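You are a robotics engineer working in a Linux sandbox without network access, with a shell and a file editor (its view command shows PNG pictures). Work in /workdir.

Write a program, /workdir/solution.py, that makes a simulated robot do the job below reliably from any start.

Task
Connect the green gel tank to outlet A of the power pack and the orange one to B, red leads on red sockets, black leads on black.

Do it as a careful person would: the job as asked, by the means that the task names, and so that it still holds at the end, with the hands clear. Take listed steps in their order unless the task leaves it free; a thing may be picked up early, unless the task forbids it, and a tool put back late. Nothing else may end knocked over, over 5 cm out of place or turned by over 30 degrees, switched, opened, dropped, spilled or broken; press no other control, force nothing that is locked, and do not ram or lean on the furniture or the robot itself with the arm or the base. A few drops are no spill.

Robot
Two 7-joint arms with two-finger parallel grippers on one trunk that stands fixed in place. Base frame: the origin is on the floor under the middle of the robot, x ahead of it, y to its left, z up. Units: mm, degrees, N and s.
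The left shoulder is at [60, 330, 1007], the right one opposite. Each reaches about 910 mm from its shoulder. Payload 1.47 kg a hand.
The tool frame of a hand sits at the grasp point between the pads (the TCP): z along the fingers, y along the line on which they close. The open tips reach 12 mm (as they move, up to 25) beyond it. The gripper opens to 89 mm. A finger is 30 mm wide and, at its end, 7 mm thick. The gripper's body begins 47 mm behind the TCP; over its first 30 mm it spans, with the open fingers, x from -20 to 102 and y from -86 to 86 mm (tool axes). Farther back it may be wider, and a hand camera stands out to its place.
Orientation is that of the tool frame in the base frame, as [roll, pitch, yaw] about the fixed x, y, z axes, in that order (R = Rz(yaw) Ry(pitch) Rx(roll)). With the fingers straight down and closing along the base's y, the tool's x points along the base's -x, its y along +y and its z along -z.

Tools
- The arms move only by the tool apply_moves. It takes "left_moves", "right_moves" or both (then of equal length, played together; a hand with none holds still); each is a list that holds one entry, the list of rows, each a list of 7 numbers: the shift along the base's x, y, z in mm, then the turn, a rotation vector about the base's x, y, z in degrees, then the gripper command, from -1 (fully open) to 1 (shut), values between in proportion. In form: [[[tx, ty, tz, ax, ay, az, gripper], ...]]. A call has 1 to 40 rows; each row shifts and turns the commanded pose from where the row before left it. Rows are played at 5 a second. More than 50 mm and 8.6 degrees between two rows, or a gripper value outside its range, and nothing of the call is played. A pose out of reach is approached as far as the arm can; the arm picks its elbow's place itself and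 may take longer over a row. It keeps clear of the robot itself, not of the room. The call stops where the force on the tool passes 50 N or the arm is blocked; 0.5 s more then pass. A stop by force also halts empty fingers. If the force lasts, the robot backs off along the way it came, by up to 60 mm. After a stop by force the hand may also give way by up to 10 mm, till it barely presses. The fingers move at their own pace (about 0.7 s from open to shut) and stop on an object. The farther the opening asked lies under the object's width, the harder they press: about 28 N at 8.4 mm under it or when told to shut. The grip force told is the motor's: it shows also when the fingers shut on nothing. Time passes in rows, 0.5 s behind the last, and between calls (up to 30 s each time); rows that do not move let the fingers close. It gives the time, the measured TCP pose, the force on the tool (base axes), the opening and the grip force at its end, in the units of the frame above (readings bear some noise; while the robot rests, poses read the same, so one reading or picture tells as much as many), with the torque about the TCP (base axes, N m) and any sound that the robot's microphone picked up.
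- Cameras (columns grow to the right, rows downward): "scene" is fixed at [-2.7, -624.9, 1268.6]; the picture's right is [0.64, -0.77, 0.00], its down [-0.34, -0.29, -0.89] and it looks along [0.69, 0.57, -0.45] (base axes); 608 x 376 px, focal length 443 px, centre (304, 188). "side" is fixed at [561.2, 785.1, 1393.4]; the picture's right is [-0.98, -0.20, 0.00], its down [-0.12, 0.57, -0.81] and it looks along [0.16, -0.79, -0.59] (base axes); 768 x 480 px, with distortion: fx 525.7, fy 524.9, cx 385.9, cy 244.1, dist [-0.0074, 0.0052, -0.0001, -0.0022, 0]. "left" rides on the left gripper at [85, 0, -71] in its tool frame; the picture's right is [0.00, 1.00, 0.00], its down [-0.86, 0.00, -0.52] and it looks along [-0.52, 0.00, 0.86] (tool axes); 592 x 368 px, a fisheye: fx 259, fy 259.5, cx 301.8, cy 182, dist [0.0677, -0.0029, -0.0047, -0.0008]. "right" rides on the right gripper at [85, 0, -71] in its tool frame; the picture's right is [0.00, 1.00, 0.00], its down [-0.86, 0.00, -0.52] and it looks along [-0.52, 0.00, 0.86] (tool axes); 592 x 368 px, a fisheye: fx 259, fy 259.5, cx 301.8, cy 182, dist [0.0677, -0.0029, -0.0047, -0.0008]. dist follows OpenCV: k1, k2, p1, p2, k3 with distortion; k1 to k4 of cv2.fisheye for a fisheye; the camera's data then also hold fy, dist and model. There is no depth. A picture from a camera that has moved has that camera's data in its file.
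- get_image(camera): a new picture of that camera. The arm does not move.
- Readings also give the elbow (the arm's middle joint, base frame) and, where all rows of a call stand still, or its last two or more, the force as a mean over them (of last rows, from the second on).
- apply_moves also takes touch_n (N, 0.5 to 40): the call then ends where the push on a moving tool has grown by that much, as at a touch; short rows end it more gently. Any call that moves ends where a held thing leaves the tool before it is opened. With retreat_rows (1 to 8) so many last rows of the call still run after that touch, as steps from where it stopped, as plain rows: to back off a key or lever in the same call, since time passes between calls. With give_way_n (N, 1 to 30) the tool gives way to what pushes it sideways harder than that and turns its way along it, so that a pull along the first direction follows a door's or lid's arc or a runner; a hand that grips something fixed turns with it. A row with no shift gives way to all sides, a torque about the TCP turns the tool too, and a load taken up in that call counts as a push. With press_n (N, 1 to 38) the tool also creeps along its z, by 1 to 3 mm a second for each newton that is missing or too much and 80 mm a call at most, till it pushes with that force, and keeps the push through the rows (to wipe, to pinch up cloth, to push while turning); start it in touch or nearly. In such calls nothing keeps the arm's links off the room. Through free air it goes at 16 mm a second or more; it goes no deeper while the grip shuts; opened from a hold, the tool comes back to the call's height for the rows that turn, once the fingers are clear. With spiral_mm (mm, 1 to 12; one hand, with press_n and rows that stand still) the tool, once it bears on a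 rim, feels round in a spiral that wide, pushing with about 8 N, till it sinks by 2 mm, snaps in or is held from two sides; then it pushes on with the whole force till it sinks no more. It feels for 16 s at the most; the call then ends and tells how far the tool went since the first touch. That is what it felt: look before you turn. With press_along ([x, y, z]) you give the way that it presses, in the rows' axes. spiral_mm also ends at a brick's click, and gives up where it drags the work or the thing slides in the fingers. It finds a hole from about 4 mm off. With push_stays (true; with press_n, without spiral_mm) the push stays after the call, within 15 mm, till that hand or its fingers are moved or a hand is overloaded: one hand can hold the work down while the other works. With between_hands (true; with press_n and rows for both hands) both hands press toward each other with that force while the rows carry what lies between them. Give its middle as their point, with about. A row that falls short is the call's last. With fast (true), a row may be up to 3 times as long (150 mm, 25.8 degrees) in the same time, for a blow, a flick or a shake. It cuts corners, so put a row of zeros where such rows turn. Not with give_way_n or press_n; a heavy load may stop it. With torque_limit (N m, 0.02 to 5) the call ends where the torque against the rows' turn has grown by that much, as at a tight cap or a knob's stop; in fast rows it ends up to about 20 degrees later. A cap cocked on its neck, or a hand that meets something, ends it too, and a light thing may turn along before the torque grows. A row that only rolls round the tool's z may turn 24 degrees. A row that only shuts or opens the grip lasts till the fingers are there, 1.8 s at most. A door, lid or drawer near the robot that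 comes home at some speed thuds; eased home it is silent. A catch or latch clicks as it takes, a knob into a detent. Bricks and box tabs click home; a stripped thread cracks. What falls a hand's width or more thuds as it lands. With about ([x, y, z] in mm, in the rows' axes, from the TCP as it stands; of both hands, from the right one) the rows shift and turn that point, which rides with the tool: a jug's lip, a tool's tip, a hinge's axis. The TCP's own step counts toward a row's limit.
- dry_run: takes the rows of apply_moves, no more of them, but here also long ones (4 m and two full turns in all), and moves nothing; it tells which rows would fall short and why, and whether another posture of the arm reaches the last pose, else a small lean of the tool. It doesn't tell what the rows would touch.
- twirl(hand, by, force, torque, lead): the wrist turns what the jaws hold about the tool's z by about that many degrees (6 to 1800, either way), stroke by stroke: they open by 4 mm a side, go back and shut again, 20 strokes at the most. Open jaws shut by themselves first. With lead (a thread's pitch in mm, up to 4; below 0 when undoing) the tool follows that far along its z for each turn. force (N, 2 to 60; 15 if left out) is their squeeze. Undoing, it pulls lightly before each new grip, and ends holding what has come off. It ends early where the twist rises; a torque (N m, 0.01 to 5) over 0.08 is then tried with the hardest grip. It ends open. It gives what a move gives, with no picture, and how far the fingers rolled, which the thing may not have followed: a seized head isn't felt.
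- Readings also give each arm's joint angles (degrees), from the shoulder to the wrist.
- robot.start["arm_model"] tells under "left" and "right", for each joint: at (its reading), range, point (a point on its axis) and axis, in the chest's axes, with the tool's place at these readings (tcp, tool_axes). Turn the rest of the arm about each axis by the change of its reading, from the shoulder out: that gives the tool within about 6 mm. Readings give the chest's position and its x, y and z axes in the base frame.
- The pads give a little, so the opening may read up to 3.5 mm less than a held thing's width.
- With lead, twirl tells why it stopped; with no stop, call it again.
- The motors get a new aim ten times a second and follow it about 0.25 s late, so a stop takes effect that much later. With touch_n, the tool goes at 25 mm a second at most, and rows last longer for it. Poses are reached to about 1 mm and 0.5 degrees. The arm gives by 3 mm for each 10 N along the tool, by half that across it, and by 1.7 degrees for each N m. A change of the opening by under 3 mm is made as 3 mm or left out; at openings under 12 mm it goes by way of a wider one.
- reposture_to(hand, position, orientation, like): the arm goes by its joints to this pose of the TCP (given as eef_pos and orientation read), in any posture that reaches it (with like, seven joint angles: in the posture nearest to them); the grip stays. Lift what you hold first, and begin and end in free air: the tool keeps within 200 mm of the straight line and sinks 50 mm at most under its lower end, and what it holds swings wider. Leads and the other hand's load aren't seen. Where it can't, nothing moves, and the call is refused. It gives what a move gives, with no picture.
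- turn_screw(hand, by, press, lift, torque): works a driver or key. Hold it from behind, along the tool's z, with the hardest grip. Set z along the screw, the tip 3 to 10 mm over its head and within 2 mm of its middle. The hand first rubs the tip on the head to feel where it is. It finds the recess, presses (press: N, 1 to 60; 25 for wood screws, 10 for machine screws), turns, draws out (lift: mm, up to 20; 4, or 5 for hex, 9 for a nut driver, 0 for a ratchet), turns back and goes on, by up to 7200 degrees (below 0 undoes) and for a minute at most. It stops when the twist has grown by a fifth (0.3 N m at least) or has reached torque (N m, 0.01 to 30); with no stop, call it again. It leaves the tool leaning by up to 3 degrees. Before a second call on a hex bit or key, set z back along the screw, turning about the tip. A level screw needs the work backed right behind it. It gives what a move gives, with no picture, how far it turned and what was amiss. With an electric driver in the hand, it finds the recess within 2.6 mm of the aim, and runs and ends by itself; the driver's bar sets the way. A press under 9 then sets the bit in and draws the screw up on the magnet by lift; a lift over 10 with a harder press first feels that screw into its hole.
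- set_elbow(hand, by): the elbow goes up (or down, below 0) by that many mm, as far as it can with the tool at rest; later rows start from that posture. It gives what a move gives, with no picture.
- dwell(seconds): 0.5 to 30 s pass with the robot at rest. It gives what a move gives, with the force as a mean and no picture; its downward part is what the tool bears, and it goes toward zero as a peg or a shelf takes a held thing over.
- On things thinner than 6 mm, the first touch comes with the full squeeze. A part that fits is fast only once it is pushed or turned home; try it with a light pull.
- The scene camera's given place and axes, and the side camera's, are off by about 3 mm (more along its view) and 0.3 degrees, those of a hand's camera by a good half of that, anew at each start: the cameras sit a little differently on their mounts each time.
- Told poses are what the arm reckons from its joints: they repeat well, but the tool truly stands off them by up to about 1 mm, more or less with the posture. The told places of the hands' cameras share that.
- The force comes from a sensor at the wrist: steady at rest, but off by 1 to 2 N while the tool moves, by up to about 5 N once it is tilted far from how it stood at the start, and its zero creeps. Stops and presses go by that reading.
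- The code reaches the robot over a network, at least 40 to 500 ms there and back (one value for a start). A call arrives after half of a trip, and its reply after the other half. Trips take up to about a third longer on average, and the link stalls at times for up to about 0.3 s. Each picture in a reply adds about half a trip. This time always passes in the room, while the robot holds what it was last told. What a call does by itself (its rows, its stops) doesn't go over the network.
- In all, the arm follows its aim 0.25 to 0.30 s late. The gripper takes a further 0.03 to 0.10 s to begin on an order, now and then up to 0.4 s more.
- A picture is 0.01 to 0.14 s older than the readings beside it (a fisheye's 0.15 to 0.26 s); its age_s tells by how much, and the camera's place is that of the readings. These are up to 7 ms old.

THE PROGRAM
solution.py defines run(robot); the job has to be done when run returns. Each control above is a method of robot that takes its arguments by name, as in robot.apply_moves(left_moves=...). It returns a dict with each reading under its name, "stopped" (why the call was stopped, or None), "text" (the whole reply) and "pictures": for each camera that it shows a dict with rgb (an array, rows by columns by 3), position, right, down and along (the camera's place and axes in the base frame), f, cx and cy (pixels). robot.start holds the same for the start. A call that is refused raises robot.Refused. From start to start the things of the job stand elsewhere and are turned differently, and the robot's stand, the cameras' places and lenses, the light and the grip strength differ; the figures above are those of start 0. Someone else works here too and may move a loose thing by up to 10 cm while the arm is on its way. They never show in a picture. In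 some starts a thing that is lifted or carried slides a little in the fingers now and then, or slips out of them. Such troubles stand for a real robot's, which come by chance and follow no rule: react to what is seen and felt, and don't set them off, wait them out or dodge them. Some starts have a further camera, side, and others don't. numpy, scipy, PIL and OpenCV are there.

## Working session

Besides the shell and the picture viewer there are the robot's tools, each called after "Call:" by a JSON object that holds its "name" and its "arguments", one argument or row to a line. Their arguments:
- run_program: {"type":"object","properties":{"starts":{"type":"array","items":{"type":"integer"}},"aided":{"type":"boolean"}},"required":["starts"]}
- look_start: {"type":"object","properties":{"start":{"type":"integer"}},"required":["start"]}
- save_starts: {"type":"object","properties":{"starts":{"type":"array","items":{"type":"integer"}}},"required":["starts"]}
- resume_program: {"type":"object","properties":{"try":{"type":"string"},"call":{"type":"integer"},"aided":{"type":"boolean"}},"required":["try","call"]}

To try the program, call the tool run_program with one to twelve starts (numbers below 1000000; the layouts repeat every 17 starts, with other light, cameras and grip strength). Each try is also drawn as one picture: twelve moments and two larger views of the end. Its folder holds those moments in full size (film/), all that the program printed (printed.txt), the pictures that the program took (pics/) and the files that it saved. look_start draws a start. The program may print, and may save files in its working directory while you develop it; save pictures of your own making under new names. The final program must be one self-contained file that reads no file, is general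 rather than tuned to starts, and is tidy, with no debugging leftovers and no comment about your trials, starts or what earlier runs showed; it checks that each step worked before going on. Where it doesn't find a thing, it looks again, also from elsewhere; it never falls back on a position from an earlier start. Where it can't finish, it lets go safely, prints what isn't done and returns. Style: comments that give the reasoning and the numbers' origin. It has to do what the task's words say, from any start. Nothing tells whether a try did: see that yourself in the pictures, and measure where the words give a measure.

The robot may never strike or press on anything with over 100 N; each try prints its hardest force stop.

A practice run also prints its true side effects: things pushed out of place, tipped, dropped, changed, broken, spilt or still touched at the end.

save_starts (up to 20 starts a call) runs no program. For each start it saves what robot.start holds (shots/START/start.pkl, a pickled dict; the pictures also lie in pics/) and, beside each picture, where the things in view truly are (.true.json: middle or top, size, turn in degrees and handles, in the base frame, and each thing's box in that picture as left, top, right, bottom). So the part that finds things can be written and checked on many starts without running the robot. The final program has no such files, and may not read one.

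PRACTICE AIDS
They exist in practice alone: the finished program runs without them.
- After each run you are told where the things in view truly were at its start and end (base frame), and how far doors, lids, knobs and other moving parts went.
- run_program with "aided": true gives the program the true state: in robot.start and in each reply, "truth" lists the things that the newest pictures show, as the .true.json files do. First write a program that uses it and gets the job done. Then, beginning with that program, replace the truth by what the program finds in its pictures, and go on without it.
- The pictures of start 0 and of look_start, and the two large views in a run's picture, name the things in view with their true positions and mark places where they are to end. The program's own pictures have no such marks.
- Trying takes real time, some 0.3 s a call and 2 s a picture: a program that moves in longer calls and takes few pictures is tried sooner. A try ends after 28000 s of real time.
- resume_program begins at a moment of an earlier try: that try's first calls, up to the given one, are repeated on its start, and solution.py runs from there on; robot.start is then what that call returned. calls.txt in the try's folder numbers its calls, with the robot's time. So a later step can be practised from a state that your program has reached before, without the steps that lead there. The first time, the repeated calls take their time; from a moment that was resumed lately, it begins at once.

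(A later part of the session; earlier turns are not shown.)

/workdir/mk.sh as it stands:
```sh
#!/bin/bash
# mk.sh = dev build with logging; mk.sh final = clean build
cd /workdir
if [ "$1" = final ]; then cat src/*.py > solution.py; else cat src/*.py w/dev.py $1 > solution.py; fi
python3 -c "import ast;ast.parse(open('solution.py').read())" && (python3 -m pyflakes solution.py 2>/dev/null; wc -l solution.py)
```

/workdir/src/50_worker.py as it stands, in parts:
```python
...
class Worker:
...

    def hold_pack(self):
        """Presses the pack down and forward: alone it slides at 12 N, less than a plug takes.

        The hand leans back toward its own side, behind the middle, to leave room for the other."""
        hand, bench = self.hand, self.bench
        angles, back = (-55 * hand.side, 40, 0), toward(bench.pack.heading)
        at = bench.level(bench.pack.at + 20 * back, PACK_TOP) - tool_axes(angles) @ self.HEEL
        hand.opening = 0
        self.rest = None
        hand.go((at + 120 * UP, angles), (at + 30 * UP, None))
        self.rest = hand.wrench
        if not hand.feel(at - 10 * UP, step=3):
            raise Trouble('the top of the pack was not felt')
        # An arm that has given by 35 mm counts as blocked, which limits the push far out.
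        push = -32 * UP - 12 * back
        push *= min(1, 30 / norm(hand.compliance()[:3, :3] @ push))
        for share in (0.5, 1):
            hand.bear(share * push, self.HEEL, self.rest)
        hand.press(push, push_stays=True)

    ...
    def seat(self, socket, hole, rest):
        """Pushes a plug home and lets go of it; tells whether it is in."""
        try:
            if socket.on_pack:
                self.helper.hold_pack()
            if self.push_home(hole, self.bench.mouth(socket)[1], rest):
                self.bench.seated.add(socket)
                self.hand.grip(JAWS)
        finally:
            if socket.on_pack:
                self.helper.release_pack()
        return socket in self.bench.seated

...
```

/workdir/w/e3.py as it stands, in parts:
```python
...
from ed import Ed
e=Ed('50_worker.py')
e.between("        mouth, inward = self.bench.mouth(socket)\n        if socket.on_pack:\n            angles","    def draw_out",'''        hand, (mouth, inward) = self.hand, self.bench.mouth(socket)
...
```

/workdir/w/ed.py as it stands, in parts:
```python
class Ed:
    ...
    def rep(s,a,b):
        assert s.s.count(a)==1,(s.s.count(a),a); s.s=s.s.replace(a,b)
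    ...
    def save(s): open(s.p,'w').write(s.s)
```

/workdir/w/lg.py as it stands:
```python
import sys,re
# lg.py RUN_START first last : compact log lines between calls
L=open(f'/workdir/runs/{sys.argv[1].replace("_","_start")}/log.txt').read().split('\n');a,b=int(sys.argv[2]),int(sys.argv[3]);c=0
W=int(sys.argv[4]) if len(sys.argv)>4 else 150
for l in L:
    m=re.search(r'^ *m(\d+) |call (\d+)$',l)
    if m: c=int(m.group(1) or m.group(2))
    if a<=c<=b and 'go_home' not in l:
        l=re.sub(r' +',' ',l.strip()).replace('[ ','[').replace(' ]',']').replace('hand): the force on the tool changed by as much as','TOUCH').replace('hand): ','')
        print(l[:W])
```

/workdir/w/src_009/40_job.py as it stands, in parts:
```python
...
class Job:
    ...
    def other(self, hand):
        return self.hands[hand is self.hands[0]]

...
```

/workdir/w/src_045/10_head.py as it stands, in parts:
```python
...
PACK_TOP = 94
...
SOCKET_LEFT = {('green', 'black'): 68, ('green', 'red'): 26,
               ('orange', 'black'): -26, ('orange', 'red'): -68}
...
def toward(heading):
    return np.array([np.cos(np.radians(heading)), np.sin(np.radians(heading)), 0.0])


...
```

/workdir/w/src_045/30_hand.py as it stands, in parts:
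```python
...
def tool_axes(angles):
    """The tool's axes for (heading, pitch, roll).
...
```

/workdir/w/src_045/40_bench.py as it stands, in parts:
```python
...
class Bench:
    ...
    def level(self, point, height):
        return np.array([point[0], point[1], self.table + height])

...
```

```bash
cd /workdir && cat w/dev.py; ls
```

```text
# ======== development logging (never in the final build) ========
import pickle as _pk, time as _time, traceback as _tb, base64 as _b64
np.set_printoptions(precision=1, suppress=True, linewidth=250)
_log = open('log.txt', 'w', buffering=1)
_S = {'n': 0, 'calls': 0, 'truth': None, 'depth': 0, 'views': [], 'states': {}, 'W': []}
def _f(x):
    if isinstance(x, (Hand,)): return x.name
    if isinstance(x, (Worker,)): return x.hand.name
    if isinstance(x, (Bench,)): return ''
    if isinstance(x, View): return 'v%d' % x.n
    if isinstance(x, (float, np.floating)): return '%.2f' % x
    if isinstance(x, np.ndarray): return str(x).replace('  ', ' ')
    if isinstance(x, (tuple, list)): return '(' + ' '.join(_f(y) for y in x) + ')'
    return str(x)
def _w(*a): _log.write(' ' * _S['depth'] + ' '.join(_f(x) for x in a) + '\n')
def _plain(x):
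    if isinstance(x, (np.ndarray, np.generic)): return ('A', x.tolist())
    if isinstance(x, tuple) and hasattr(x, '_fields'): return ('N', type(x).__name__, [_plain(y) for y in x])
    if isinstance(x, dict): return ('D', {k: _plain(v) for k, v in x.items()})
    if isinstance(x, (tuple, list, set)): return ('L', type(x).__name__, [_plain(y) for y in x])
    return ('V', x)
def _back(x):
    if x[0] == 'A': return np.array(x[1]) if isinstance(x[1], list) else x[1]
    if x[0] == 'N': return globals()[x[1]](*[_back(y) for y in x[2]])
    if x[0] == 'D': return {k: _back(v) for k, v in x[1].items()}
    if x[0] == 'L': return {'tuple': tuple, 'list': list, 'set': set}[x[1]](_back(y) for y in x[2])
    return x[1]
def _state(w):
    W = sorted([w, w.helper], key=lambda w: w.hand.name)
    keep = lambda o, skip: {k: v for k, v in vars(o).items() if k not in skip}
    _S['states'][_S['calls']] = _plain(dict(bench=keep(w.bench, ()), hands=[keep(w.hand, ('link',)) for w in W], workers=[keep(w, ('hand', 'bench', 'helper')) for w in W]))
    _pk.dump(_S['states'], open('states.pkl', 'wb'))
def _restore(robot, st):
    st = _back(st); link = Link(robot); bench = Bench(); vars(bench).update(st['bench']); W = []
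    for h, w in zip(st['hands'], st['workers']):
        hand = Hand.__new__(Hand); vars(hand).update(h); hand.link = link
        k = Worker(hand, bench); vars(k).update(w); W.append(k)
    W[0].helper, W[1].helper = W[::-1]
    return W, bench
def _wrap(owner, name, enter=False):
    fn = getattr(owner, name) if owner else globals()[name]
    def g(*a, **k):
        if enter:
            _w('>', name, *a, 'call', _S['calls']); _S['depth'] += 1
            if isinstance(a[0], Worker): _state(a[0])
        try:
            r = fn(*a, **k)
        except Exception as e:
            if not getattr(e, 'seen', 0):
                e.seen = 1; _w('!!', name, repr(e), 'at', _S['calls'], '' if isinstance(e, Trouble) else _tb.format_exc())
            raise
        finally:
            if enter: _S['depth'] -= 1
        if not enter:
            if not (name == 'find_plugs' and len(a) > 3 and a[2] == (70, 70)): _w('=', name, *a, '->', r)
        elif r is not None: _w('<', name, r)
        return r
    if owner: setattr(owner, name, g)
    else: globals()[name] = g
for _n in [n for n in list(globals()) if n.startswith('find_')] + ['fit_plug']: _wrap(None, _n)
for _n in 'wire_tank size_up draw_out unhook lift_off shift_tank come_over hoist lay_out let_go straddle connect pick_up spot_plug look_down look_aside grip_anew grasp carry_to_tank carry_to_pack approach hold_pack release_pack enter push_home put_down withdraw recover feel_height lanes tug regrip free_spot inspect rescue fetch_out'.split():
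    if hasattr(Worker, _n): _wrap(Worker, _n, True)
_re = Hand.raise_elbow
def _r2(self):
    a = self.read('elbow'); n = _S['calls']; _re(self)
    if n != _S['calls']: _w('e%d' % _S['calls'], a, self.read('elbow'), self.tcp, np.round(self.read('joint angles')).astype(int), self.link.reply['stopped'])
Hand.raise_elbow = _r2
_wrap(Hand, 'unwind'); _wrap(Hand, 'haul'); _wrap(Worker, 'bare_spot')
_play, _look = Hand.play, Hand.look
def _p(self, steps, **o):
    r = _play(self, steps, **o); L = self.link.reply; ot = 'right' if self.name == 'left' else 'left'; F = np.array(L[ot + '_wrist_force'])
    _w('m%d' % _S['calls'], self.name[0], 't%.0f' % L['t'], len(steps), self.tcp, 'F', self.wrench[:3], 'w', '%.1f' % self.read('gripper_width'), *(['O', F, np.array(L[ot + '_eef_pos'])] if norm(F) > 12 else []), 'J', np.round(self.read('joint angles')).astype(int), *[k for k in o if k in ('spiral_mm', 'push_stays')], 'lean%d' % self.lean if self.lean else '', 'TOUCH' if 'changed by' in (L['stopped'] or '') else (L['stopped'] or '')[:120], L.get('heard') or '')
    return r
def _l(self):
    v = _look(self); _S['n'] += 1; v.n = _S['n']
    _S['views'].append(dict(n=v.n, hand=self.name, mount=self.mount, shift=self.camera_shift, width=float(self.read('gripper_width')), truth=_S['truth'], tip=self.tip, call=_S['calls']))
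    _pk.dump(_S['views'], open('views.pkl', 'wb'))
    T = _S['truth'] or []
    _w('v%d' % v.n, self.name, *[(t['name'][0], np.array(t['centre']).astype(int), int(t['yaw']), int(t['tilt'])) for t in T if 'plug' in t['name'] and norm(t['centre'] - v.tcp) < 420])
    if self.holds_plug():
        P = [t for t in T if 'plug' in t['name']]
        if P:
            t = min(P, key=lambda t: norm(t['centre'] - v.tcp)); _w('  held truth centre in tool', v.tool.T @ (t['centre'] - v.tcp), 'tilt', t['tilt'])
    return v
Hand.play, Hand.look = _p, _l
class _R:
    def __init__(s, r): s.r = r; s.start = r.start; s.Refused = r.Refused
    def __getattr__(s, n):
        def g(**k):
            _S['calls'] += 1; r = getattr(s.r, n)(**k)
            if n == 'get_image': _S['truth'] = r.pop('truth', None)
            else: r.pop('truth', None)
            return r
        return g
_run = run
def run(robot):
    t = _time.time()
    try: _run(_R(robot))
    except Exception: _w(_tb.format_exc()); print(_tb.format_exc()[-600:])
    _w('real', _time.time() - t)
mk.sh
pics
runs
shots
solution.py
src
start0
w
```

```bash
cd /workdir && cat w/res2.py; python3 w/lg.py 045_153004 320 345 200; grep -c "" runs/045_start153004/calls.txt; sed -n 314,318p runs/045_start153004/calls.txt | cut -c1-600
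```

```text
# res2.py RUN_START CALL 'code' [RUN_START CALL 'code' ...] -> one dev build for several resumes, chosen by the robot's time
import sys,pickle,subprocess
A=sys.argv[1:];out="\ndef _run(robot):\n    t = robot.start['t']\n"
for r,c,code in zip(A[::3],A[1::3],A[2::3]):
    d='/workdir/runs/'+r.replace('_','_start');st=pickle.load(open(d+'/states.pkl','rb'))[int(c)]
    t=[float(l.split()[1]) for l in open(d+'/calls.txt') if l.split()[0]==c][0]
    code='\n'.join('        '+l for l in code.split('\n'))
    out+=f"    if abs(t - {t}) < 0.7:\n        _S['calls'] = {c}\n        W, bench = _restore(robot, {st!r})\n{code}\n        return\n"
open('/workdir/w/extra.py','w').write(out+"    print('no state for', t)\n")
subprocess.run(['/workdir/mk.sh','w/extra.py'])
> enter right v47 [664. -46.9 775.5] [1. 0. 0.] call 320
m321 r t834 4 [616.5 -42.3 798.5] F [-0.2 0.2 -0.2] w 11.1 J [16 42 15 87 -13 53 -146]
m322 r t836 24 [620.9 -42.6 798.8] F [-1.2 0.2 -0.1] w 11.1 J [15 43 16 85 -13 54 -147] TOUCH
m323 r t838 6 [612.4 -47.8 802.3] F [0. -0.1 -0.1] w 11.1 J [15 41 16 88 -13 53 -147]
m324 r t840 2 [614.9 -49.1 802.1] F [-0.4 0.1 0.1] w 11.1 J [15 41 16 88 -13 53 -147]
m325 r t841 2 [618.8 -47.7 802.7] F [-0.4 0.2 -0.2] w 11.1 J [15 42 15 86 -13 54 -146]
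m326 r t843 5 [624.7 -48.3 802.1] F [-2.4 1.8 -0.3] w 11.1 J [15 43 16 84 -13 54 -148]
< enter ([658.2 -46.9 779.1] [-0.4 0.2 -0.2 -0. -0.1 -0.])
> hold_pack left call 326
m327 l t847 14 [746.9 -13.3 891.] F [1.1 -0.6 1.] w 0.0 J [2 48 29 80 5 22 -43]
m328 l t850 14 [746.8 -13.3 862.1] F [0.8 -0.7 2.1] w 0.0 J [3 51 29 80 5 20 -44] TOUCH
m329 l t852 3 [746.1 -12.7 862.1] F [5.3 -0.7 12.] w 0.0 J [2 51 30 81 5 19 -44]
m330 l t854 3 [746.2 -12.7 862.1] F [9.8 -0.7 24.5] w 0.0 J [2 51 30 81 5 20 -44]
m331 l t857 10 [746.2 -12.8 862.1] F [9.4 0.1 22.9] w 0.0 J [2 51 30 81 5 20 -44] push_stays
> push_home right [658.2 -46.9 779.1] [1. 0. 0.] [-0.4 0.2 -0.2 -0. -0.1 -0.] call 331
m332 r t858 3 [625.9 -47.8 802.1] F [-6.1 -0.4 1.3] w 11.1 O [9.6 -0.1 22.8] [746.2 -12.8 862.1] J [15 43 16 84 -13 54 -147]
m333 r t860 3 [626.5 -47.9 802.3] F [-8. -0.7 -0.6] w 11.1 O [9.7 -0.1 22.6] [746.2 -12.8 862.1] J [15 44 16 84 -13 55 -148]
m334 r t862 3 [628.7 -47.9 801.9] F [-6.5 1.6 -2.6] w 11.1 O [9.7 -0.1 22.6] [746.2 -12.8 862.1] J [15 43 16 84 -13 54 -147]
m335 r t863 3 [630.3 -47.6 802.4] F [-16.4 -1.8 2.3] w 11.1 O [10.1 -0.1 22.2] [746.2 -12.8 862.1] J [15 44 16 82 -13 56 -148]
m336 r t865 3 [630.4 -47.7 802.5] F [-14.9 0. -0.8] w 11.1 O [9.9 -0.1 22.5] [746.2 -12.8 862.1] J [15 44 16 82 -13 56 -148]
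m337 r t866 3 [630.7 -47.6 802.4] F [-20.5 -1.5 1.] w 11.1 O [10.4 -0.2 22.2] [746.2 -12.8 862.1] J [15 44 16 83 -13 55 -147]
m338 r t868 3 [632.7 -47.8 803.2] F [-19.6 0.8 -1.3] w 11.1 O [10.2 -0.3 22.3] [746.2 -12.8 862.1] J [15 44 16 82 -13 56 -148]
m339 r t870 3 [637.5 -47.7 803.3] F [-18.5 2. -1.3] w 11.1 O [10. -0.2 22.3] [746.2 -12.8 862.1] J [15 45 16 80 -13 56 -148] snap
m340 r t872 3 [637.5 -47.3 803.7] F [-1.6 0.4 0.9] w 10.8 O [9.5 -0.1 22.9] [746.2 -12.8 862.1] J [15 45 16 80 -13 57 -148]
m341 r t873 3 [637.4 -47.4 803.8] F [3.1 1.5 0.6] w 10.5 O [8.9 0.2 23.] [746.2 -12.8 862.1] J [15 45 16 80 -14 56 -148]
< push_home True
m342 r t876 1 [637. -47.6 804.2] F [-0.7 0.5 -0.4] w 22.5 O [9.3 0.1 22.9] [746.2 -12.8 862.1] J [15 45 16 80 -14 56 -148]
> release_pack left call 342
m343 l t878 7 [746.7 -13.1 863.2] F [0.5 -0.5 1.] w 0.0 J [2 51 29 81 5 20 -44]
m344 l t880 3 [746.6 -13.2 863.7] F [0.6 -0.4 1.2] w 0.0 J [2 51 29 81 5 20 -44]
m345 l t884 18 [553.8 302.3 1028.3] F [0.7 0.1 0.3] w 21.9 J [-28 -13 29 126 8 46 -2]
> withdraw right (orange black True) call 345
448
314 818.0 s apply_moves
315 819.7 s apply_moves
316 822.9 s apply_moves
317 826.7 s apply_moves
318 829.5 s apply_moves
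```

```bash
cd /workdir && for d in runs/045_start*; do echo $d; grep -B3 -A1 "> hold_pack" $d/log.txt | grep -E "^ *m[0-9]+" | sed -E 's/ +/ /g; s/F \[[^]]*\]//' | paste - - - | awk -F'\t' '{print "   ", $2, "||", $3}' | cut -c1-210; done
```

```text
runs/045_start153001
     m127 l t295 3 [619. -97.2 798.3]  w 11.2 J [ 22 54 19 71 -3 50 -147]  ||  m128 r t299 14 [ 736.6 -141.7 892.7]  w 0.0 J [ -4 35 19 94 38 28 -76] 
     m232 l t539 6 [621.1 -57.4 795.1]  w 10.9 J [ 12 53 30 74 -19 52 -140] TOUCH  ||  m233 r t542 14 [ 737.2 -142.6 893.3]  w 0.0 J [-11 37 27 95 30 26 -72] 
     m346 r t788 3 [ 619.4 -155.4 799.9]  w 10.9 J [ -4 36 25 99 -19 49 -150]  ||  m347 l t792 14 [ 741.4 -124. 892.9]  w 0.0 J [ 15 59 28 61 -8 27 -26] 
     m450 r t1020 3 [ 620.6 -197.5 798.7]  w 11.2 J [ -17 38 35 101 -27 50 -148]  ||  m451 l t1024 14 [ 739.8 -122.9 892.7]  w 0.0 J [ 12 60 34 62 -18 27 -21] 
runs/045_start153002
     m129 l t298 3 [621.1 8.3 804.8]  w 11.2 J [ 6 54 36 72 -29 67 -134] lean4  ||  m130 r t301 14 [730.9 -38.1 985.1]  w 0.0 J [ 18 31 2 85 34 34 -55] 
     m140 l t317 6 [618.9 8.1 802.4]  w 11.2 J [ 6 50 35 79 -31 60 -131]  ||  m141 r t321 14 [743.9 -16. 891.3]  w 0.0 J [ 9 43 18 84 27 24 -59] 
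     m262 l t593 3 [618.9 49.9 798.3]  w 10.8 J [ 19 41 9 87 -7 52 -147]  ||  m263 r t597 14 [744.7 -15.1 892. ]  w 0.0 J [ 0 46 28 84 12 22 -49] 
     m368 r t812 6 [619.8 -43.5 798. ]  w 11.2 J [ 14 43 17 85 -14 54 -147]  ||  m369 l t816 14 [745.7 -10.2 891.4]  w 0.0 J [ 6 46 24 81 16 23 -50] 
     m471 r t1033 6 [623.1 -84.9 799.4]  w 11.2 J [ 17 39 8 90 -7 52 -155]  ||  m472 l t1037 14 [745. -9.5 891.7]  w 0.0 J [ -1 49 33 81 0 22 -40] 
runs/045_start153004
     m113 l t296 5 [624. 5.9 798.2]  w 10.8 J [ 16 48 19 78 -17 57 -140]  ||  m114 r t300 14 [750.2 -23. 891.1]  w 0.0 J [ 4 44 22 83 21 24 -56] 
     m211 l t548 3 [624.9 47.7 799.2]  w 11.1 J [ 21 42 7 85 -6 53 -149]  ||  m212 r t552 14 [750.2 -22.9 892.3]  w 0.0 J [ -3 47 32 84 7 22 -47] 
     m315 r t820 3 [629.3 -47.5 803.9]  w 11.1 J [ 15 50 16 70 -9 68 -151] lean8  ||  m316 l t823 14 [728.5 17.1 985.4]  w 0.0 J [ 9 33 17 85 17 30 -41] 
     m326 r t843 5 [624.7 -48.3 802.1]  w 11.1 J [ 15 43 16 84 -13 54 -148]  ||  m327 l t847 14 [746.9 -13.3 891. ]  w 0.0 J [ 2 48 29 80 5 22 -43] 
     m421 r t1096 3 [626.5 -89.7 800.8]  w 11.1 J [ 6 44 22 85 -16 58 -150] lean3  ||  m422 l t1100 14 [745.6 -12.8 891.1]  w 0.0 J [ -4 52 38 81 -10 22 -34] 
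runs/045_start153005
     m133 l t334 6 [617.1 16.6 800.2]  w 11.2 J [ 9 48 29 81 -25 58 -141]  ||  m134 r t337 14 [743.5 -21.2 891.9]  w 0.0 J [ 17 42 6 83 41 28 -67] 
     m248 l t570 3 [621.1 58.7 799.6]  w 11.6 J [ 4 44 29 87 -24 55 -144]  ||  m249 r t574 14 [743.3 -19.1 892.1]  w 0.0 J [ 7 43 19 84 26 24 -58] 
     m351 r t793 6 [616.5 -35.3 802.7]  w 11.2 J [ 19 42 12 85 -10 54 -143] TOUCH  ||  m352 l t797 14 [745.4 -17.4 892.4]  w 0.0 J [ 0 50 34 80 -2 23 -38] 
     m447 r t1011 5 [613.8 -77.6 799. ]  w 11.2 J [ 4 41 26 92 -22 52 -139]  ||  m448 l t1014 14 [745. -18.2 891.2]  w 0.0 J [ 9 47 22 80 17 23 -49] 
runs/045_start153006
     m112 l t279 5 [624. -4.6 797.7]  w 10.9 J [ 10 52 31 75 -28 60 -132]  ||  m113 r t283 14 [749.5 -28.6 892.6]  w 0.0 J [ 12 42 11 82 36 27 -65] 
     m212 l t527 3 [624.1 37.8 798.9]  w 11.2 J [ 22 43 7 84 -6 54 -146]  ||  m213 r t531 14 [750.1 -27.5 892.1]  w 0.0 J [ 4 44 23 84 20 24 -56] 
     m310 r t770 6 [626.1 -57. 796.1]  w 10.9 J [ 1 47 33 85 -29 57 -141] TOUCH  ||  m311 l t774 14 [746.2 -17.4 891.7]  w 0.0 J [ 8 47 22 80 17 23 -50] 
     m404 r t1006 3 [628.6 -98.8 799.8]  w 11.2 J [ 17 38 6 91 -5 50 -157]  ||  m405 l t1009 14 [745.8 -17.4 892.3]  w 0.0 J [ 7 47 23 80 15 23 -48] 
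runs/045_start153008
     m148 l t355 3 [618.6 4.7 801. ]  w 10.8 J [ 21 46 13 79 -11 56 -144]  ||  m149 r t359 14 [741.2 -25.6 892.2]  w 0.0 J [ 18 41 5 84 42 28 -68] 
     m273 l t622 3 [618.7 47.1 799.3]  w 11.6 J [ 21 41 7 87 -6 52 -150]  ||  m274 r t626 14 [741.5 -25.1 891.9]  w 0.0 J [ 7 42 19 85 27 24 -59] 
     m410 r t908 3 [621. -46.5 797.4]  w 10.8 J [ 17 48 13 74 -7 65 -150] lean8  ||  m411 l t911 14 [725.7 13.5 986.7]  w 0.0 J [ 11 32 15 85 18 31 -41] 
     m422 r t930 3 [617.2 -46.7 795.8]  w 10.8 J [ 17 42 12 87 -10 52 -147]  ||  m423 l t934 14 [744.3 -17.2 891.3]  w 0.0 J [ 3 48 29 81 6 22 -43] 
     m520 r t1158 3 [618.4 -88.6 799.4]  w 11.2 J [ 7 40 21 92 -17 52 -146]  ||  m521 l t1162 14 [743.6 -16.7 892.3]  w 0.0 J [ 8 46 22 80 17 23 -49] 
runs/045_start153011
     m116 l t269 3 [611.7 8.8 797.2]  w 10.8 J [ 22 44 11 83 -9 54 -148]  ||  m117 r t273 14 [732.8 -31.2 892.6]  w 0.0 J [ 4 40 21 89 26 22 -60] 
     m219 l t501 3 [616.3 50.8 799.1]  w 12.0 J [ 18 41 12 88 -10 52 -151]  ||  m220 r t505 14 [732.1 -30.7 892. ]  w 0.0 J [ -4 43 32 90 10 20 -50] 
     m340 r t754 6 [611.5 -42.9 798.7]  w 10.8 J [ 10 43 23 88 -19 54 -138]  ||  m341 l t758 14 [735.7 -16.5 891. ]  w 0.0 J [ 6 46 26 83 13 21 -47] 
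     m454 r t994 3 [608.5 -84.9 799.2]  w 11.2 J [ 21 36 4 95 -3 48 -151]  ||  m455 l t997 14 [736.7 -16.3 891.9]  w 0.0 J [ -2 49 35 83 -4 21 -36] 
runs/045_start153012
     m100 l t245 5 [609.4 37.1 796.9]  w 10.7 J [ 16 42 16 87 -14 53 -138]  ||  m101 r t248 14 [736.5 -27.3 891.2]  w 0.0 J [ 13 40 11 86 38 25 -67] 
     m199 l t464 6 [613.5 -4.6 797.2]  w 10.7 J [ 24 46 10 79 -8 56 -138]  ||  m200 r t468 14 [736.8 -26.7 890.7]  w 0.0 J [ 4 42 22 87 24 22 -58] 
     m320 r t716 3 [622. -55.3 794.9]  w 10.7 J [ 5 45 28 86 -24 55 -146]  ||  m321 l t719 14 [742.3 -19.3 891.9]  w 0.0 J [ 7 47 24 81 14 22 -48] 
     m424 r t940 3 [626.2 -97.2 798.6]  w 11.1 J [ 16 38 8 92 -6 50 -160]  ||  m425 l t944 14 [742.6 -19.1 891.9]  w 0.0 J [ 7 47 24 81 14 22 -48] 
runs/045_start153013
     m146 l t306 3 [623.5 7.4 799.2]  w 11.2 J [ 20 47 14 78 -12 57 -145]  ||  m147 r t309 14 [744.9 -22.5 893.1]  w 0.0 J [ 5 43 22 84 22 24 -56] 
     m242 l t524 3 [621.8 49.3 799.2]  w 11.2 J [ 25 41 1 86 -1 52 -154]  ||  m243 r t527 14 [745.1 -23. 893.1]  w 0.0 J [ -3 46 32 85 7 22 -47] 
     m343 r t761 6 [616.8 -45.5 803.2]  w 11.2 J [ -1 48 38 85 -32 59 -134]  ||  m344 l t765 14 [745.8 -15.9 892.3]  w 0.0 J [ 12 46 16 79 24 24 -53] 
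     m437 r t975 6 [620. -87.5 799.4]  w 11.2 J [ -4 44 34 90 -28 55 -139]  ||  m438 l t979 14 [745.3 -15.4 892.2]  w 0.0 J [ 3 48 28 80 7 22 -44] 
runs/045_start153014
     m117 l t300 3 [617.7 13.9 798.1]  w 10.7 J [ 20 45 13 82 -12 55 -144]  ||  m118 r t304 14 [739.4 -23.5 892.8]  w 0.0 J [ 17 40 5 84 43 27 -68] 
     m215 l t544 3 [618.1 56.2 798.9]  w 11.8 J [ 21 40 6 88 -5 52 -152]  ||  m216 r t547 14 [739.3 -23.1 892.6]  w 0.0 J [ 7 42 20 86 26 23 -59] 
     m316 r t794 3 [619.2 -37.5 799.7]  w 11.5 J [ 10 44 24 85 -20 55 -140]  ||  m317 l t797 14 [741.3 -8.7 892.8]  w 0.0 J [ 9 45 20 82 22 23 -53] 
     m411 r t1035 3 [618.9 -79.9 799.9]  w 11.1 J [ 16 39 10 91 -7 51 -151]  ||  m412 l t1038 14 [740.8 -8.8 891.9]  w 0.0 J [ 1 47 30 83 6 21 -43] 
runs/045_start153015
     m105 l t261 3 [614.2 -1.2 802.6]  w 11.2 J [ 21 46 13 79 -12 57 -142]  ||  m106 r t264 14 [736.8 -29.8 892.7]  w 0.0 J [ 4 41 22 87 26 23 -60] 
     m198 l t475 5 [613. 40.7 799.3]  w 11.5 J [ 24 41 4 87 -4 53 -149]  ||  m199 r t479 14 [736.9 -30.4 893.1]  w 0.0 J [ -4 44 31 88 12 21 -51] 
     m357 r t808 6 [613.8 -53.2 799.9]  w 12.2 J [ -1 46 37 87 -31 57 -136]  ||  m358 l t812 14 [733.7 -16.2 892.4]  w 0.0 J [ 13 43 15 83 28 23 -56] 
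     m463 r t1040 3 [613.8 -95.7 800.5]  w 11.2 J [ 2 39 26 94 -21 51 -145]  ||  m464 l t1043 14 [735.1 -17. 893.5]  w 0.0 J [ 4 46 27 84 11 21 -46] 
runs/045_start153016
     m115 l t298 3 [606.3 59.5 798.8]  w 12.0 J [ 5 41 27 92 -22 53 -147]  ||  m116 r t302 14 [728.4 14.9 891.4]  w 0.0 J [ 9 43 21 85 22 21 -53] 
     m214 l t550 5 [611.9 101. 797. ]  w 10.8 J [ -4 41 32 95 -26 52 -148]  ||  m215 r t554 14 [729.1 15.2 892. ]  w 0.0 J [ 0 46 32 86 4 20 -41] 
     m353 r t865 3 [602.7 7.6 799.4]  w 12.0 J [ 23 44 12 82 -11 55 -135]  ||  m354 l t869 14 [730.9 22.5 892.5]  w 0.0 J [ -8 46 38 90 -1 19 -42] 
     m447 r t1112 6 [599.8 -35. 797.2]  w 10.8 J [ 25 39 5 90 -4 51 -143]  ||  m448 l t1116 14 [730.3 22.7 892.9]  w 0.0 J [ 6 40 20 89 27 22 -59] 
```

```bash
cd /workdir && CODE='w = [w for w in W if w.hand.opening][0]
hand = w.hand
angles, back = (-55 * hand.side, 40, 0), toward(bench.pack.heading)
for aside in (0, 20, 40, 55):
    at = bench.level(bench.pack.at + 20 * back + aside * w.outward, PACK_TOP) - tool_axes(angles) @ w.HEEL
    rows = [[*map(float, at + 120 * UP - hand.tcp), *map(float, turn_between(hand.axes, tool_axes(angles))), 1.0], [0, 0, -120., 0, 0, 0, 1.0]]
    r = robot.dry_run(**{hand.name + "_moves": [rows]})
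    print(aside, at, r["text"][:420])
try:
    w.hold_pack()
except Trouble as t:
    print(t, hand.link.reply["text"][:700])' && python3 w/res2.py 045_153004 315 "$CODE" 045_153002 129 "$CODE" 045_153008 410 "$CODE"; for r in 022 024 032 045; do grep -h -B2 -A2 "> hold_pack" runs/${r}_start*/log.txt | grep -A4 -E "lean[4-8]" | grep -E "lean|hold_pack|^ *m" | sed -E 's/ +/ /g; s/F \[[^]]*\]//' | cut -c1-120; done
```

```text
1682 solution.py
 m224 l t472 3 [617.5 108.1 798.6]  w 10.8 J [ 4 44 22 84 -14 62 -151] lean8 
 > hold_pack right call 224
 m225 r t476 14 [739.6 37.4 892.1]  w 0.0 J [ 10 47 22 79 14 22 -46] 
 m226 r t479 14 [740.3 38.1 862.4]  w 0.0 J [ 9 50 23 79 14 20 -47] TOUCH 
 m364 r t877 3 [628.7 -45.5 804.2]  w 11.1 J [ 12 50 22 72 -14 68 -148] lean7 
 > hold_pack left call 364
 m365 l t880 14 [727.8 18.3 986.4]  w 0.0 J [ -3 35 33 85 0 30 -31] 
 !! hold_pack Trouble('a pose is out of reach') at 365 
 m531 r t1415 3 [630.1 -88.2 798.5]  w 10.7 J [ 19 46 5 77 -1 65 -158] lean8 
 > hold_pack left call 531
 m532 l t1418 14 [746.5 -12.9 892. ]  w 0.0 J [ 0 49 32 80 1 22 -40] 
 m533 l t1422 14 [748.4 -12.7 861.6]  w 0.0 J [ 1 52 32 80 1 20 -42] TOUCH 
 m129 l t298 3 [621.1 8.3 804.8]  w 11.2 J [ 6 54 36 72 -29 67 -134] lean4 
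 > hold_pack right call 129
 m130 r t301 14 [730.9 -38.1 985.1]  w 0.0 J [ 18 31 2 85 34 34 -55] 
 !! hold_pack Trouble('a pose is out of reach') at 130 
 m315 r t820 3 [629.3 -47.5 803.9]  w 11.1 J [ 15 50 16 70 -9 68 -151] lean8 
 > hold_pack left call 315
 m316 l t823 14 [728.5 17.1 985.4]  w 0.0 J [ 9 33 17 85 17 30 -41] 
 !! hold_pack Trouble('a pose is out of reach') at 316 
 m410 r t908 3 [621. -46.5 797.4]  w 10.8 J [ 17 48 13 74 -7 65 -150] lean8 
 > hold_pack left call 410
 m411 l t911 14 [725.7 13.5 986.7]  w 0.0 J [ 11 32 15 85 18 31 -41] 
 !! hold_pack Trouble('a pose is out of reach') at 411 
```

Call:
{"name": "resume_program", "arguments": {
  "try": "045_start153004",
  "call": 315,
  "aided": true
}}

```text
start 153004: the program ran to its end; ended at 825 s after 5 calls; force stops 0; side effects: gel lead black b is still touched; picture: runs/046_start153004/film.png
truly, at the start (base frame, mm): red lead middle [704.0, 297.0, 742.0]; red banana plug middle [551.0, 274.0, 746.0], turned -90.0 degrees; red banana plug middle [551.0, 319.0, 746.0], turned -90.0 degrees; black lead middle [791.0, 406.0, 742.0]; black banana plug middle [645.0, 355.0, 746.0], turned -79.0 degrees; black banana plug middle [637.0, 399.0, 746.0], turned -79.0 degrees; black lead middle [814.0, -291.0, 742.0]; black banana plug middle [663.0, -325.0, 746.0], turned -69.0 degrees; black banana plug middle [679.0, -367.0, 746.0], turned -69.0 degrees; red lead middle [726.0, -394.0, 742.0]; red banana plug middle [570.0, -388.0, 746.0], turned -60.0 degrees; red banana plug middle [592.0, -427.0, 746.0], turned -60.0 degrees; electrophoresis tank middle [662.0, -198.0, 780.0], turned -175.0 degrees; gel power pack middle [731.0, -18.0, 787.0], turned -89.0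 degrees; electrophoresis tank middle [657.0, 166.0, 780.0], turned 178.0 degrees
truly, at the end (base frame, mm): red lead middle [584.0, 141.0, 817.0]; red banana plug middle [582.0, 169.0, 834.0], turned -135.0 degrees; red banana plug middle [642.0, 6.0, 780.0], turned 92.0 degrees; black lead middle [632.0, 158.0, 818.0]; black banana plug middle [642.0, 48.0, 780.0], turned 91.0 degrees; black banana plug middle [732.0, 164.0, 834.0], turned -141.0 degrees; black lead middle [660.0, -157.0, 808.0]; black banana plug middle [737.0, -192.0, 834.0], turned -34.0 degrees; black banana plug middle [633.0, -46.0, 780.0], turned 91.0 degrees; red lead middle [726.0, -394.0, 742.0]; red banana plug middle [570.0, -388.0, 746.0], turned -60.0 degrees; red banana plug middle [592.0, -427.0, 746.0], turned -60.0 degrees; gel power pack middle [731.0, -18.0, 787.0], turned -89.0 degrees; electrophoresis tank middle [662.0, -198.0, 780.0], turned -175.0 degrees; electrophoresis tank middle [657.0, 167.0, 780.0], turned 178.0 degrees; wiring chart middle [1026.0, -97.0, 891.0], turned -78.0 degrees
truly, parts that move: tip box lid turns from 0 (shut) to 110 (open) degrees: -0 at the start, -0 to -0 on the way, -0 at the end
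0 [746.2 -13.2 861.4] left hand would fall short: row 1, 2 (row 1: the arm would meet the other arm; short by 35.0 mm and 6.0 degrees; another posture of the arm reaches the last pose)
20 [746.2   6.8 861.4] every row is in reach
40 [746.2  26.8 861.4] every row is in reach
55 [746.2  41.8 861.4] every row is in reach
a pose is out of reach t: 824.8
left_eef_pos: [728.3, 17.0, 986.0]
left_orientation: [-180.0, -38.3, -49.7]
left_wrist_force: [1.2, -0.6, 1.0]
left_torque: [0.13, 0.19, -0.04]
left_gripper_width: 0.0
left_gripper_force: 20.7
left_joint angles: [8.8, 32.5, 17.3, 85.2, 16.6, 30.3, -40.9]
left_elbow: [254.9, 284.1, 1226.9]
left hand out of reach, approached as far as the arm can: row 10 (row 10: the arm would meet the other arm; short by 35.0 mm and 6.0 degrees)
right_eef_pos: [629.7, -47.3, 803.6]
right_orientation: [-180.0, -8.0, -178.9]
right_wrist_force: [-4.7, 0.8, -0.9]
right_torque: [0.03, 0.03, 0.0]
right_gripper_width: 11.1
right_gripper_force: 25.7
right_joint angles: [15.1, 50.1, 15.9, 70.5, -9.4, 68.2, -1
```

```bash
cd /workdir && python3 - <<'E'
import sys; sys.path.insert(0,'w')
from ed import Ed
e=Ed('50_worker.py')
e.rep('''    def hold_pack(self):
        """Presses the pack down and forward: alone it slides at 12 N, less than a plug takes.

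        The hand leans back toward its own side, behind the middle, to leave room for the other."""
        hand, bench = self.hand, self.bench
        angles, back = (-55 * hand.side, 40, 0), toward(bench.pack.heading)
        at = bench.level(bench.pack.at + 20 * back, PACK_TOP) - tool_axes(angles) @ self.HEEL
''','''    def hold_pack(self, socket):
        """Presses the pack down and forward: alone it slides at 12 N, less than a plug takes.

        The hand leans back toward its own side, behind the middle, to leave room for the other.
        Within 50 mm of the socket's line the two arms would meet when the other hand leans."""
        hand, bench = self.hand, self.bench
        angles, back = (-55 * hand.side, 40, 0), toward(bench.pack.heading)
        aside = max(0, 55 - abs(SOCKET_LEFT[socket.tank, socket.colour])) * self.outward
        at = bench.level(bench.pack.at + 20 * back + aside, PACK_TOP) - tool_axes(angles) @ self.HEEL
''')
e.rep('self.helper.hold_pack()','self.helper.hold_pack(socket)')
e.save()
E
cat src/40_bench.py; for r in 153002 153004 153008; do grep "> approach" runs/045_start$r/log.txt | grep True; done
```

```text
# ------------------------------------------------------------------------------ where things are

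Socket = namedtuple('Socket', 'tank colour on_pack')


def describe(socket):
    place = f'outlet {"AB"[socket.tank == "orange"]}' if socket.on_pack else f'the {socket.tank} tank'
    return f'{socket.colour} socket of {place}'


def lying_height(tilt):
    """How high a plug's middle is when it rests on its barrel's rims or on its 4 mm pin's tip."""
    sin, cos = np.sin(np.radians(tilt)), np.cos(np.radians(tilt))
    return max(ahead * sin + radius * cos
               for ahead, radius in ((TIP_TO_MIDDLE, 2), (13, PLUG_RADIUS), (-19, PLUG_RADIUS)))


def box_distance(points, pose, half, top):
    """How far points lie outside a box that stands on the table; below zero inside."""
    along, across = toward(pose.heading), toward(pose.heading + 90)
    out = np.column_stack([np.abs((points - pose.at) @ along) - half[0],
                           np.abs((points - pose.at) @ across) - half[1], points[:, 2] - top])
    return np.linalg.norm(np.maximum(out, 0), axis=1) + np.minimum(out.max(axis=1), 0)


def gripper_points():
    """Points on the outside of the gripper, its jaws ready for a plug, in the tool frame."""
    points = [np.linspace(finger[k], finger[k + 4], 6)
              for finger in finger_points(JAWS) for k in range(len(finger) - 4)]
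    points.append([(104, y, -69) for y in (-25, 25)] + [(-54, y, -84) for y in (-30, 30)])
    return np.vstack(points)            # the last are the camera and the box on the other side


class Bench:
    """What is known of the table, the pack, the tanks and the plugs that are in."""

    GRIPPER = gripper_points()

    def __init__(self):
        self.table = None
        self.pack = None
        self.tanks = {}
        self.seated = set()

    def level(self, point, height):
        return np.array([point[0], point[1], self.table + height])

    def mouth(self, socket):
        """The middle of a socket's mouth, and the way into it."""
        if socket.on_pack:
            inward, left = toward(self.pack.heading), toward(self.pack.heading + 90)
            at = self.pack.at - PACK_HALF[0] * inward + SOCKET_LEFT[socket[:2]] * left
            return self.level(at, SOCKET_HEIGHT), inward
        tank = self.tanks[socket.tank]
        return self.level(tank.at + POST_ALONG[socket.colour] * toward(tank.heading), POST_TOP), -UP

    def clearance(self, points):
        """The least distance from these points to the pack, the tanks and the seated plugs."""
        boxes = [(self.pack, PACK_HALF, PACK_TOP)]
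        for name, tank in self.tanks.items():
            boxes.append((tank, TANK_HALF, LID_TOP))
            for colour in POST_ALONG:
                post = Socket(name, colour, False)
                # A seated plug and the upright start of its cable stand 70 mm above the post.
                boxes.append((Pose(self.mouth(post)[0], tank.heading), (13, 13),
                              POST_TOP + 70 * (post in self.seated)))
        for socket in self.seated:
            if socket.on_pack:
                at, inward = self.mouth(socket)
                boxes.append((Pose(at - 21 * inward, self.pack.heading), (21, 6), SOCKET_HEIGHT + 6))
        return min(box_distance(points, pose, half, self.table + top).min()
                   for pose, half, top in boxes)

    def room(self, at, angles):
        return self.clearance(at + self.GRIPPER @ tool_axes(angles).T)

    def survey(self, views):
        """Finds both tanks, the pack between them and the table's height in a view of each side.

        Gives the tanks' colours, or None."""
        def best_tank(view, names, heights):
            return max(((*find_tank(view, name, [*view.tcp[:2] + [80, 0], z], (280, 330)), name)
                        for name in names for z in heights), key=lambda found: found[0])

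        # A lid has its true size only in a chart at its true height.
        lids = [best_tank(view, ('green', 'orange'), view.tcp[2] - np.arange(150, 330, 25))
                for view in views]
        names = [name for _, _, name in lids]
        if min(score for score, _, _ in lids) < 0.4 or names[0] == names[1]:
            return None
        # The two views of the pack's top then give the height to a few millimetres.
        top = (lids[0][1].at + lids[1][1].at) / 2 + (PACK_TOP - LID_TOP) * UP
        for _ in range(2):
            packs = [find_pack(view, top, (220, 200)) for view in views]
            top, miss = nearest_point(*((view.eye, pack.at) for view, (_, pack) in zip(views, packs)))
        if min(score for score, _ in packs) < 0.17 or miss > 12:
            return None
        self.table = top[2] - PACK_TOP
        self.pack = Pose(top, np.mean([pack.heading for _, pack in packs]))
        for view, name in zip(views, names):
            self.tanks[name] = best_tank(view, [name], [self.table + LID_TOP])[1]
        return names

    def track_tank(self, view, name):
        """Follows a tank, which may have been moved by up to 10 cm, if enough of it is seen."""
        known = self.tanks[name]
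        score, tank = find_tank(view, name, self.level(known.at, LID_TOP), (230, 180))
        if score > 0.4:
            self.tanks[name] = Pose(tank.at, known.heading + wrap(2 * (tank.heading - known.heading)) / 2)

    def track_pack(self, view):
        score, pack = find_pack(view, self.level(self.pack.at, PACK_TOP), (190, 200))
        if score > 0.17:
            self.pack = pack
        return score > 0.17

    def hides(self, point, eye):
        return self.clearance(np.linspace(point, eye, 60)[1:]) <= 0

    def free_plugs(self, view, middle, half):
        """Plugs in a level plane, without those that would lie behind something solid."""
        return [plug for plug in find_plugs(view, middle, half) if not self.hides(plug.at, view.eye)]
  > approach left (green red True) call 116
  > approach left (green black True) call 250
  > approach right (orange black True) call 357
  > approach right (orange red True) call 460
  > approach left (green red True) call 102
  > approach left (green black True) call 198
  > approach right (orange black True) call 302
  > approach right (orange red True) call 409
  > approach left (green red True) call 135
  > approach left (green black True) call 261
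  > approach right (orange black True) call 397
  > approach right (orange red True) call 507
```

```bash
cd /workdir && sed -i 's/abs(SOCKET_LEFT\[socket.tank, socket.colour\])/abs(SOCKET_LEFT[socket[:2]])/' src/50_worker.py && python3 w/res2.py 045_153002 116 'print(bench.seated); s = Socket("green","red",True); W[0].plug_in(s); W[0].withdraw(s); print(s in bench.seated)' 045_153004 302 's = Socket("orange","black",True); W[1].plug_in(s); W[1].withdraw(s); print(s in bench.seated)' 045_153008 397 's = Socket("orange","black",True); W[1].plug_in(s); W[1].withdraw(s); print(s in bench.seated)'
```

```text
1651 solution.py
```

Call:
{"name": "resume_program", "arguments": {
  "try": "045_start153004",
  "call": 302,
  "aided": true
}}

```text
start 153004: the program ran to its end; ended at 871 s after 33 calls; force stops 0; side effects: none; picture: runs/047_start153004/film.png
truly, at the start (base frame, mm): red lead middle [704.0, 297.0, 742.0]; red banana plug middle [551.0, 274.0, 746.0], turned -90.0 degrees; red banana plug middle [551.0, 319.0, 746.0], turned -90.0 degrees; black lead middle [791.0, 406.0, 742.0]; black banana plug middle [645.0, 355.0, 746.0], turned -79.0 degrees; black banana plug middle [637.0, 399.0, 746.0], turned -79.0 degrees; black lead middle [814.0, -291.0, 742.0]; black banana plug middle [663.0, -325.0, 746.0], turned -69.0 degrees; black banana plug middle [679.0, -367.0, 746.0], turned -69.0 degrees; red lead middle [726.0, -394.0, 742.0]; red banana plug middle [570.0, -388.0, 746.0], turned -60.0 degrees; red banana plug middle [592.0, -427.0, 746.0], turned -60.0 degrees; electrophoresis tank middle [662.0, -198.0, 780.0], turned -175.0 degrees; gel power pack middle [731.0, -18.0, 787.0], turned -89.0 degrees;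 electrophoresis tank middle [657.0, 166.0, 780.0], turned 178.0 degrees
truly, at the end (base frame, mm): red lead middle [584.0, 141.0, 817.0]; red banana plug middle [582.0, 169.0, 834.0], turned -135.0 degrees; red banana plug middle [642.0, 6.0, 780.0], turned 92.0 degrees; black lead middle [632.0, 158.0, 818.0]; black banana plug middle [642.0, 48.0, 780.0], turned 91.0 degrees; black banana plug middle [732.0, 164.0, 834.0], turned -141.0 degrees; black lead middle [662.0, -158.0, 808.0]; black banana plug middle [737.0, -192.0, 834.0], turned -34.0 degrees; black banana plug middle [642.0, -46.0, 780.0], turned 91.0 degrees; red lead middle [726.0, -394.0, 742.0]; red banana plug middle [570.0, -388.0, 746.0], turned -60.0 degrees; red banana plug middle [592.0, -427.0, 746.0], turned -60.0 degrees; electrophoresis tank middle [657.0, 167.0, 780.0], turned 178.0 degrees; electrophoresis tank middle [662.0, -198.0, 780.0], turned -175.0 degrees; gel power pack middle [731.0, -18.0, 787.0], turned -89.0 degrees
truly, parts that move: tip box lid turns from 0 (shut) to 110 (open) degrees: -0 at the start, -0 to -0 on the way, -0 at the end
True
```

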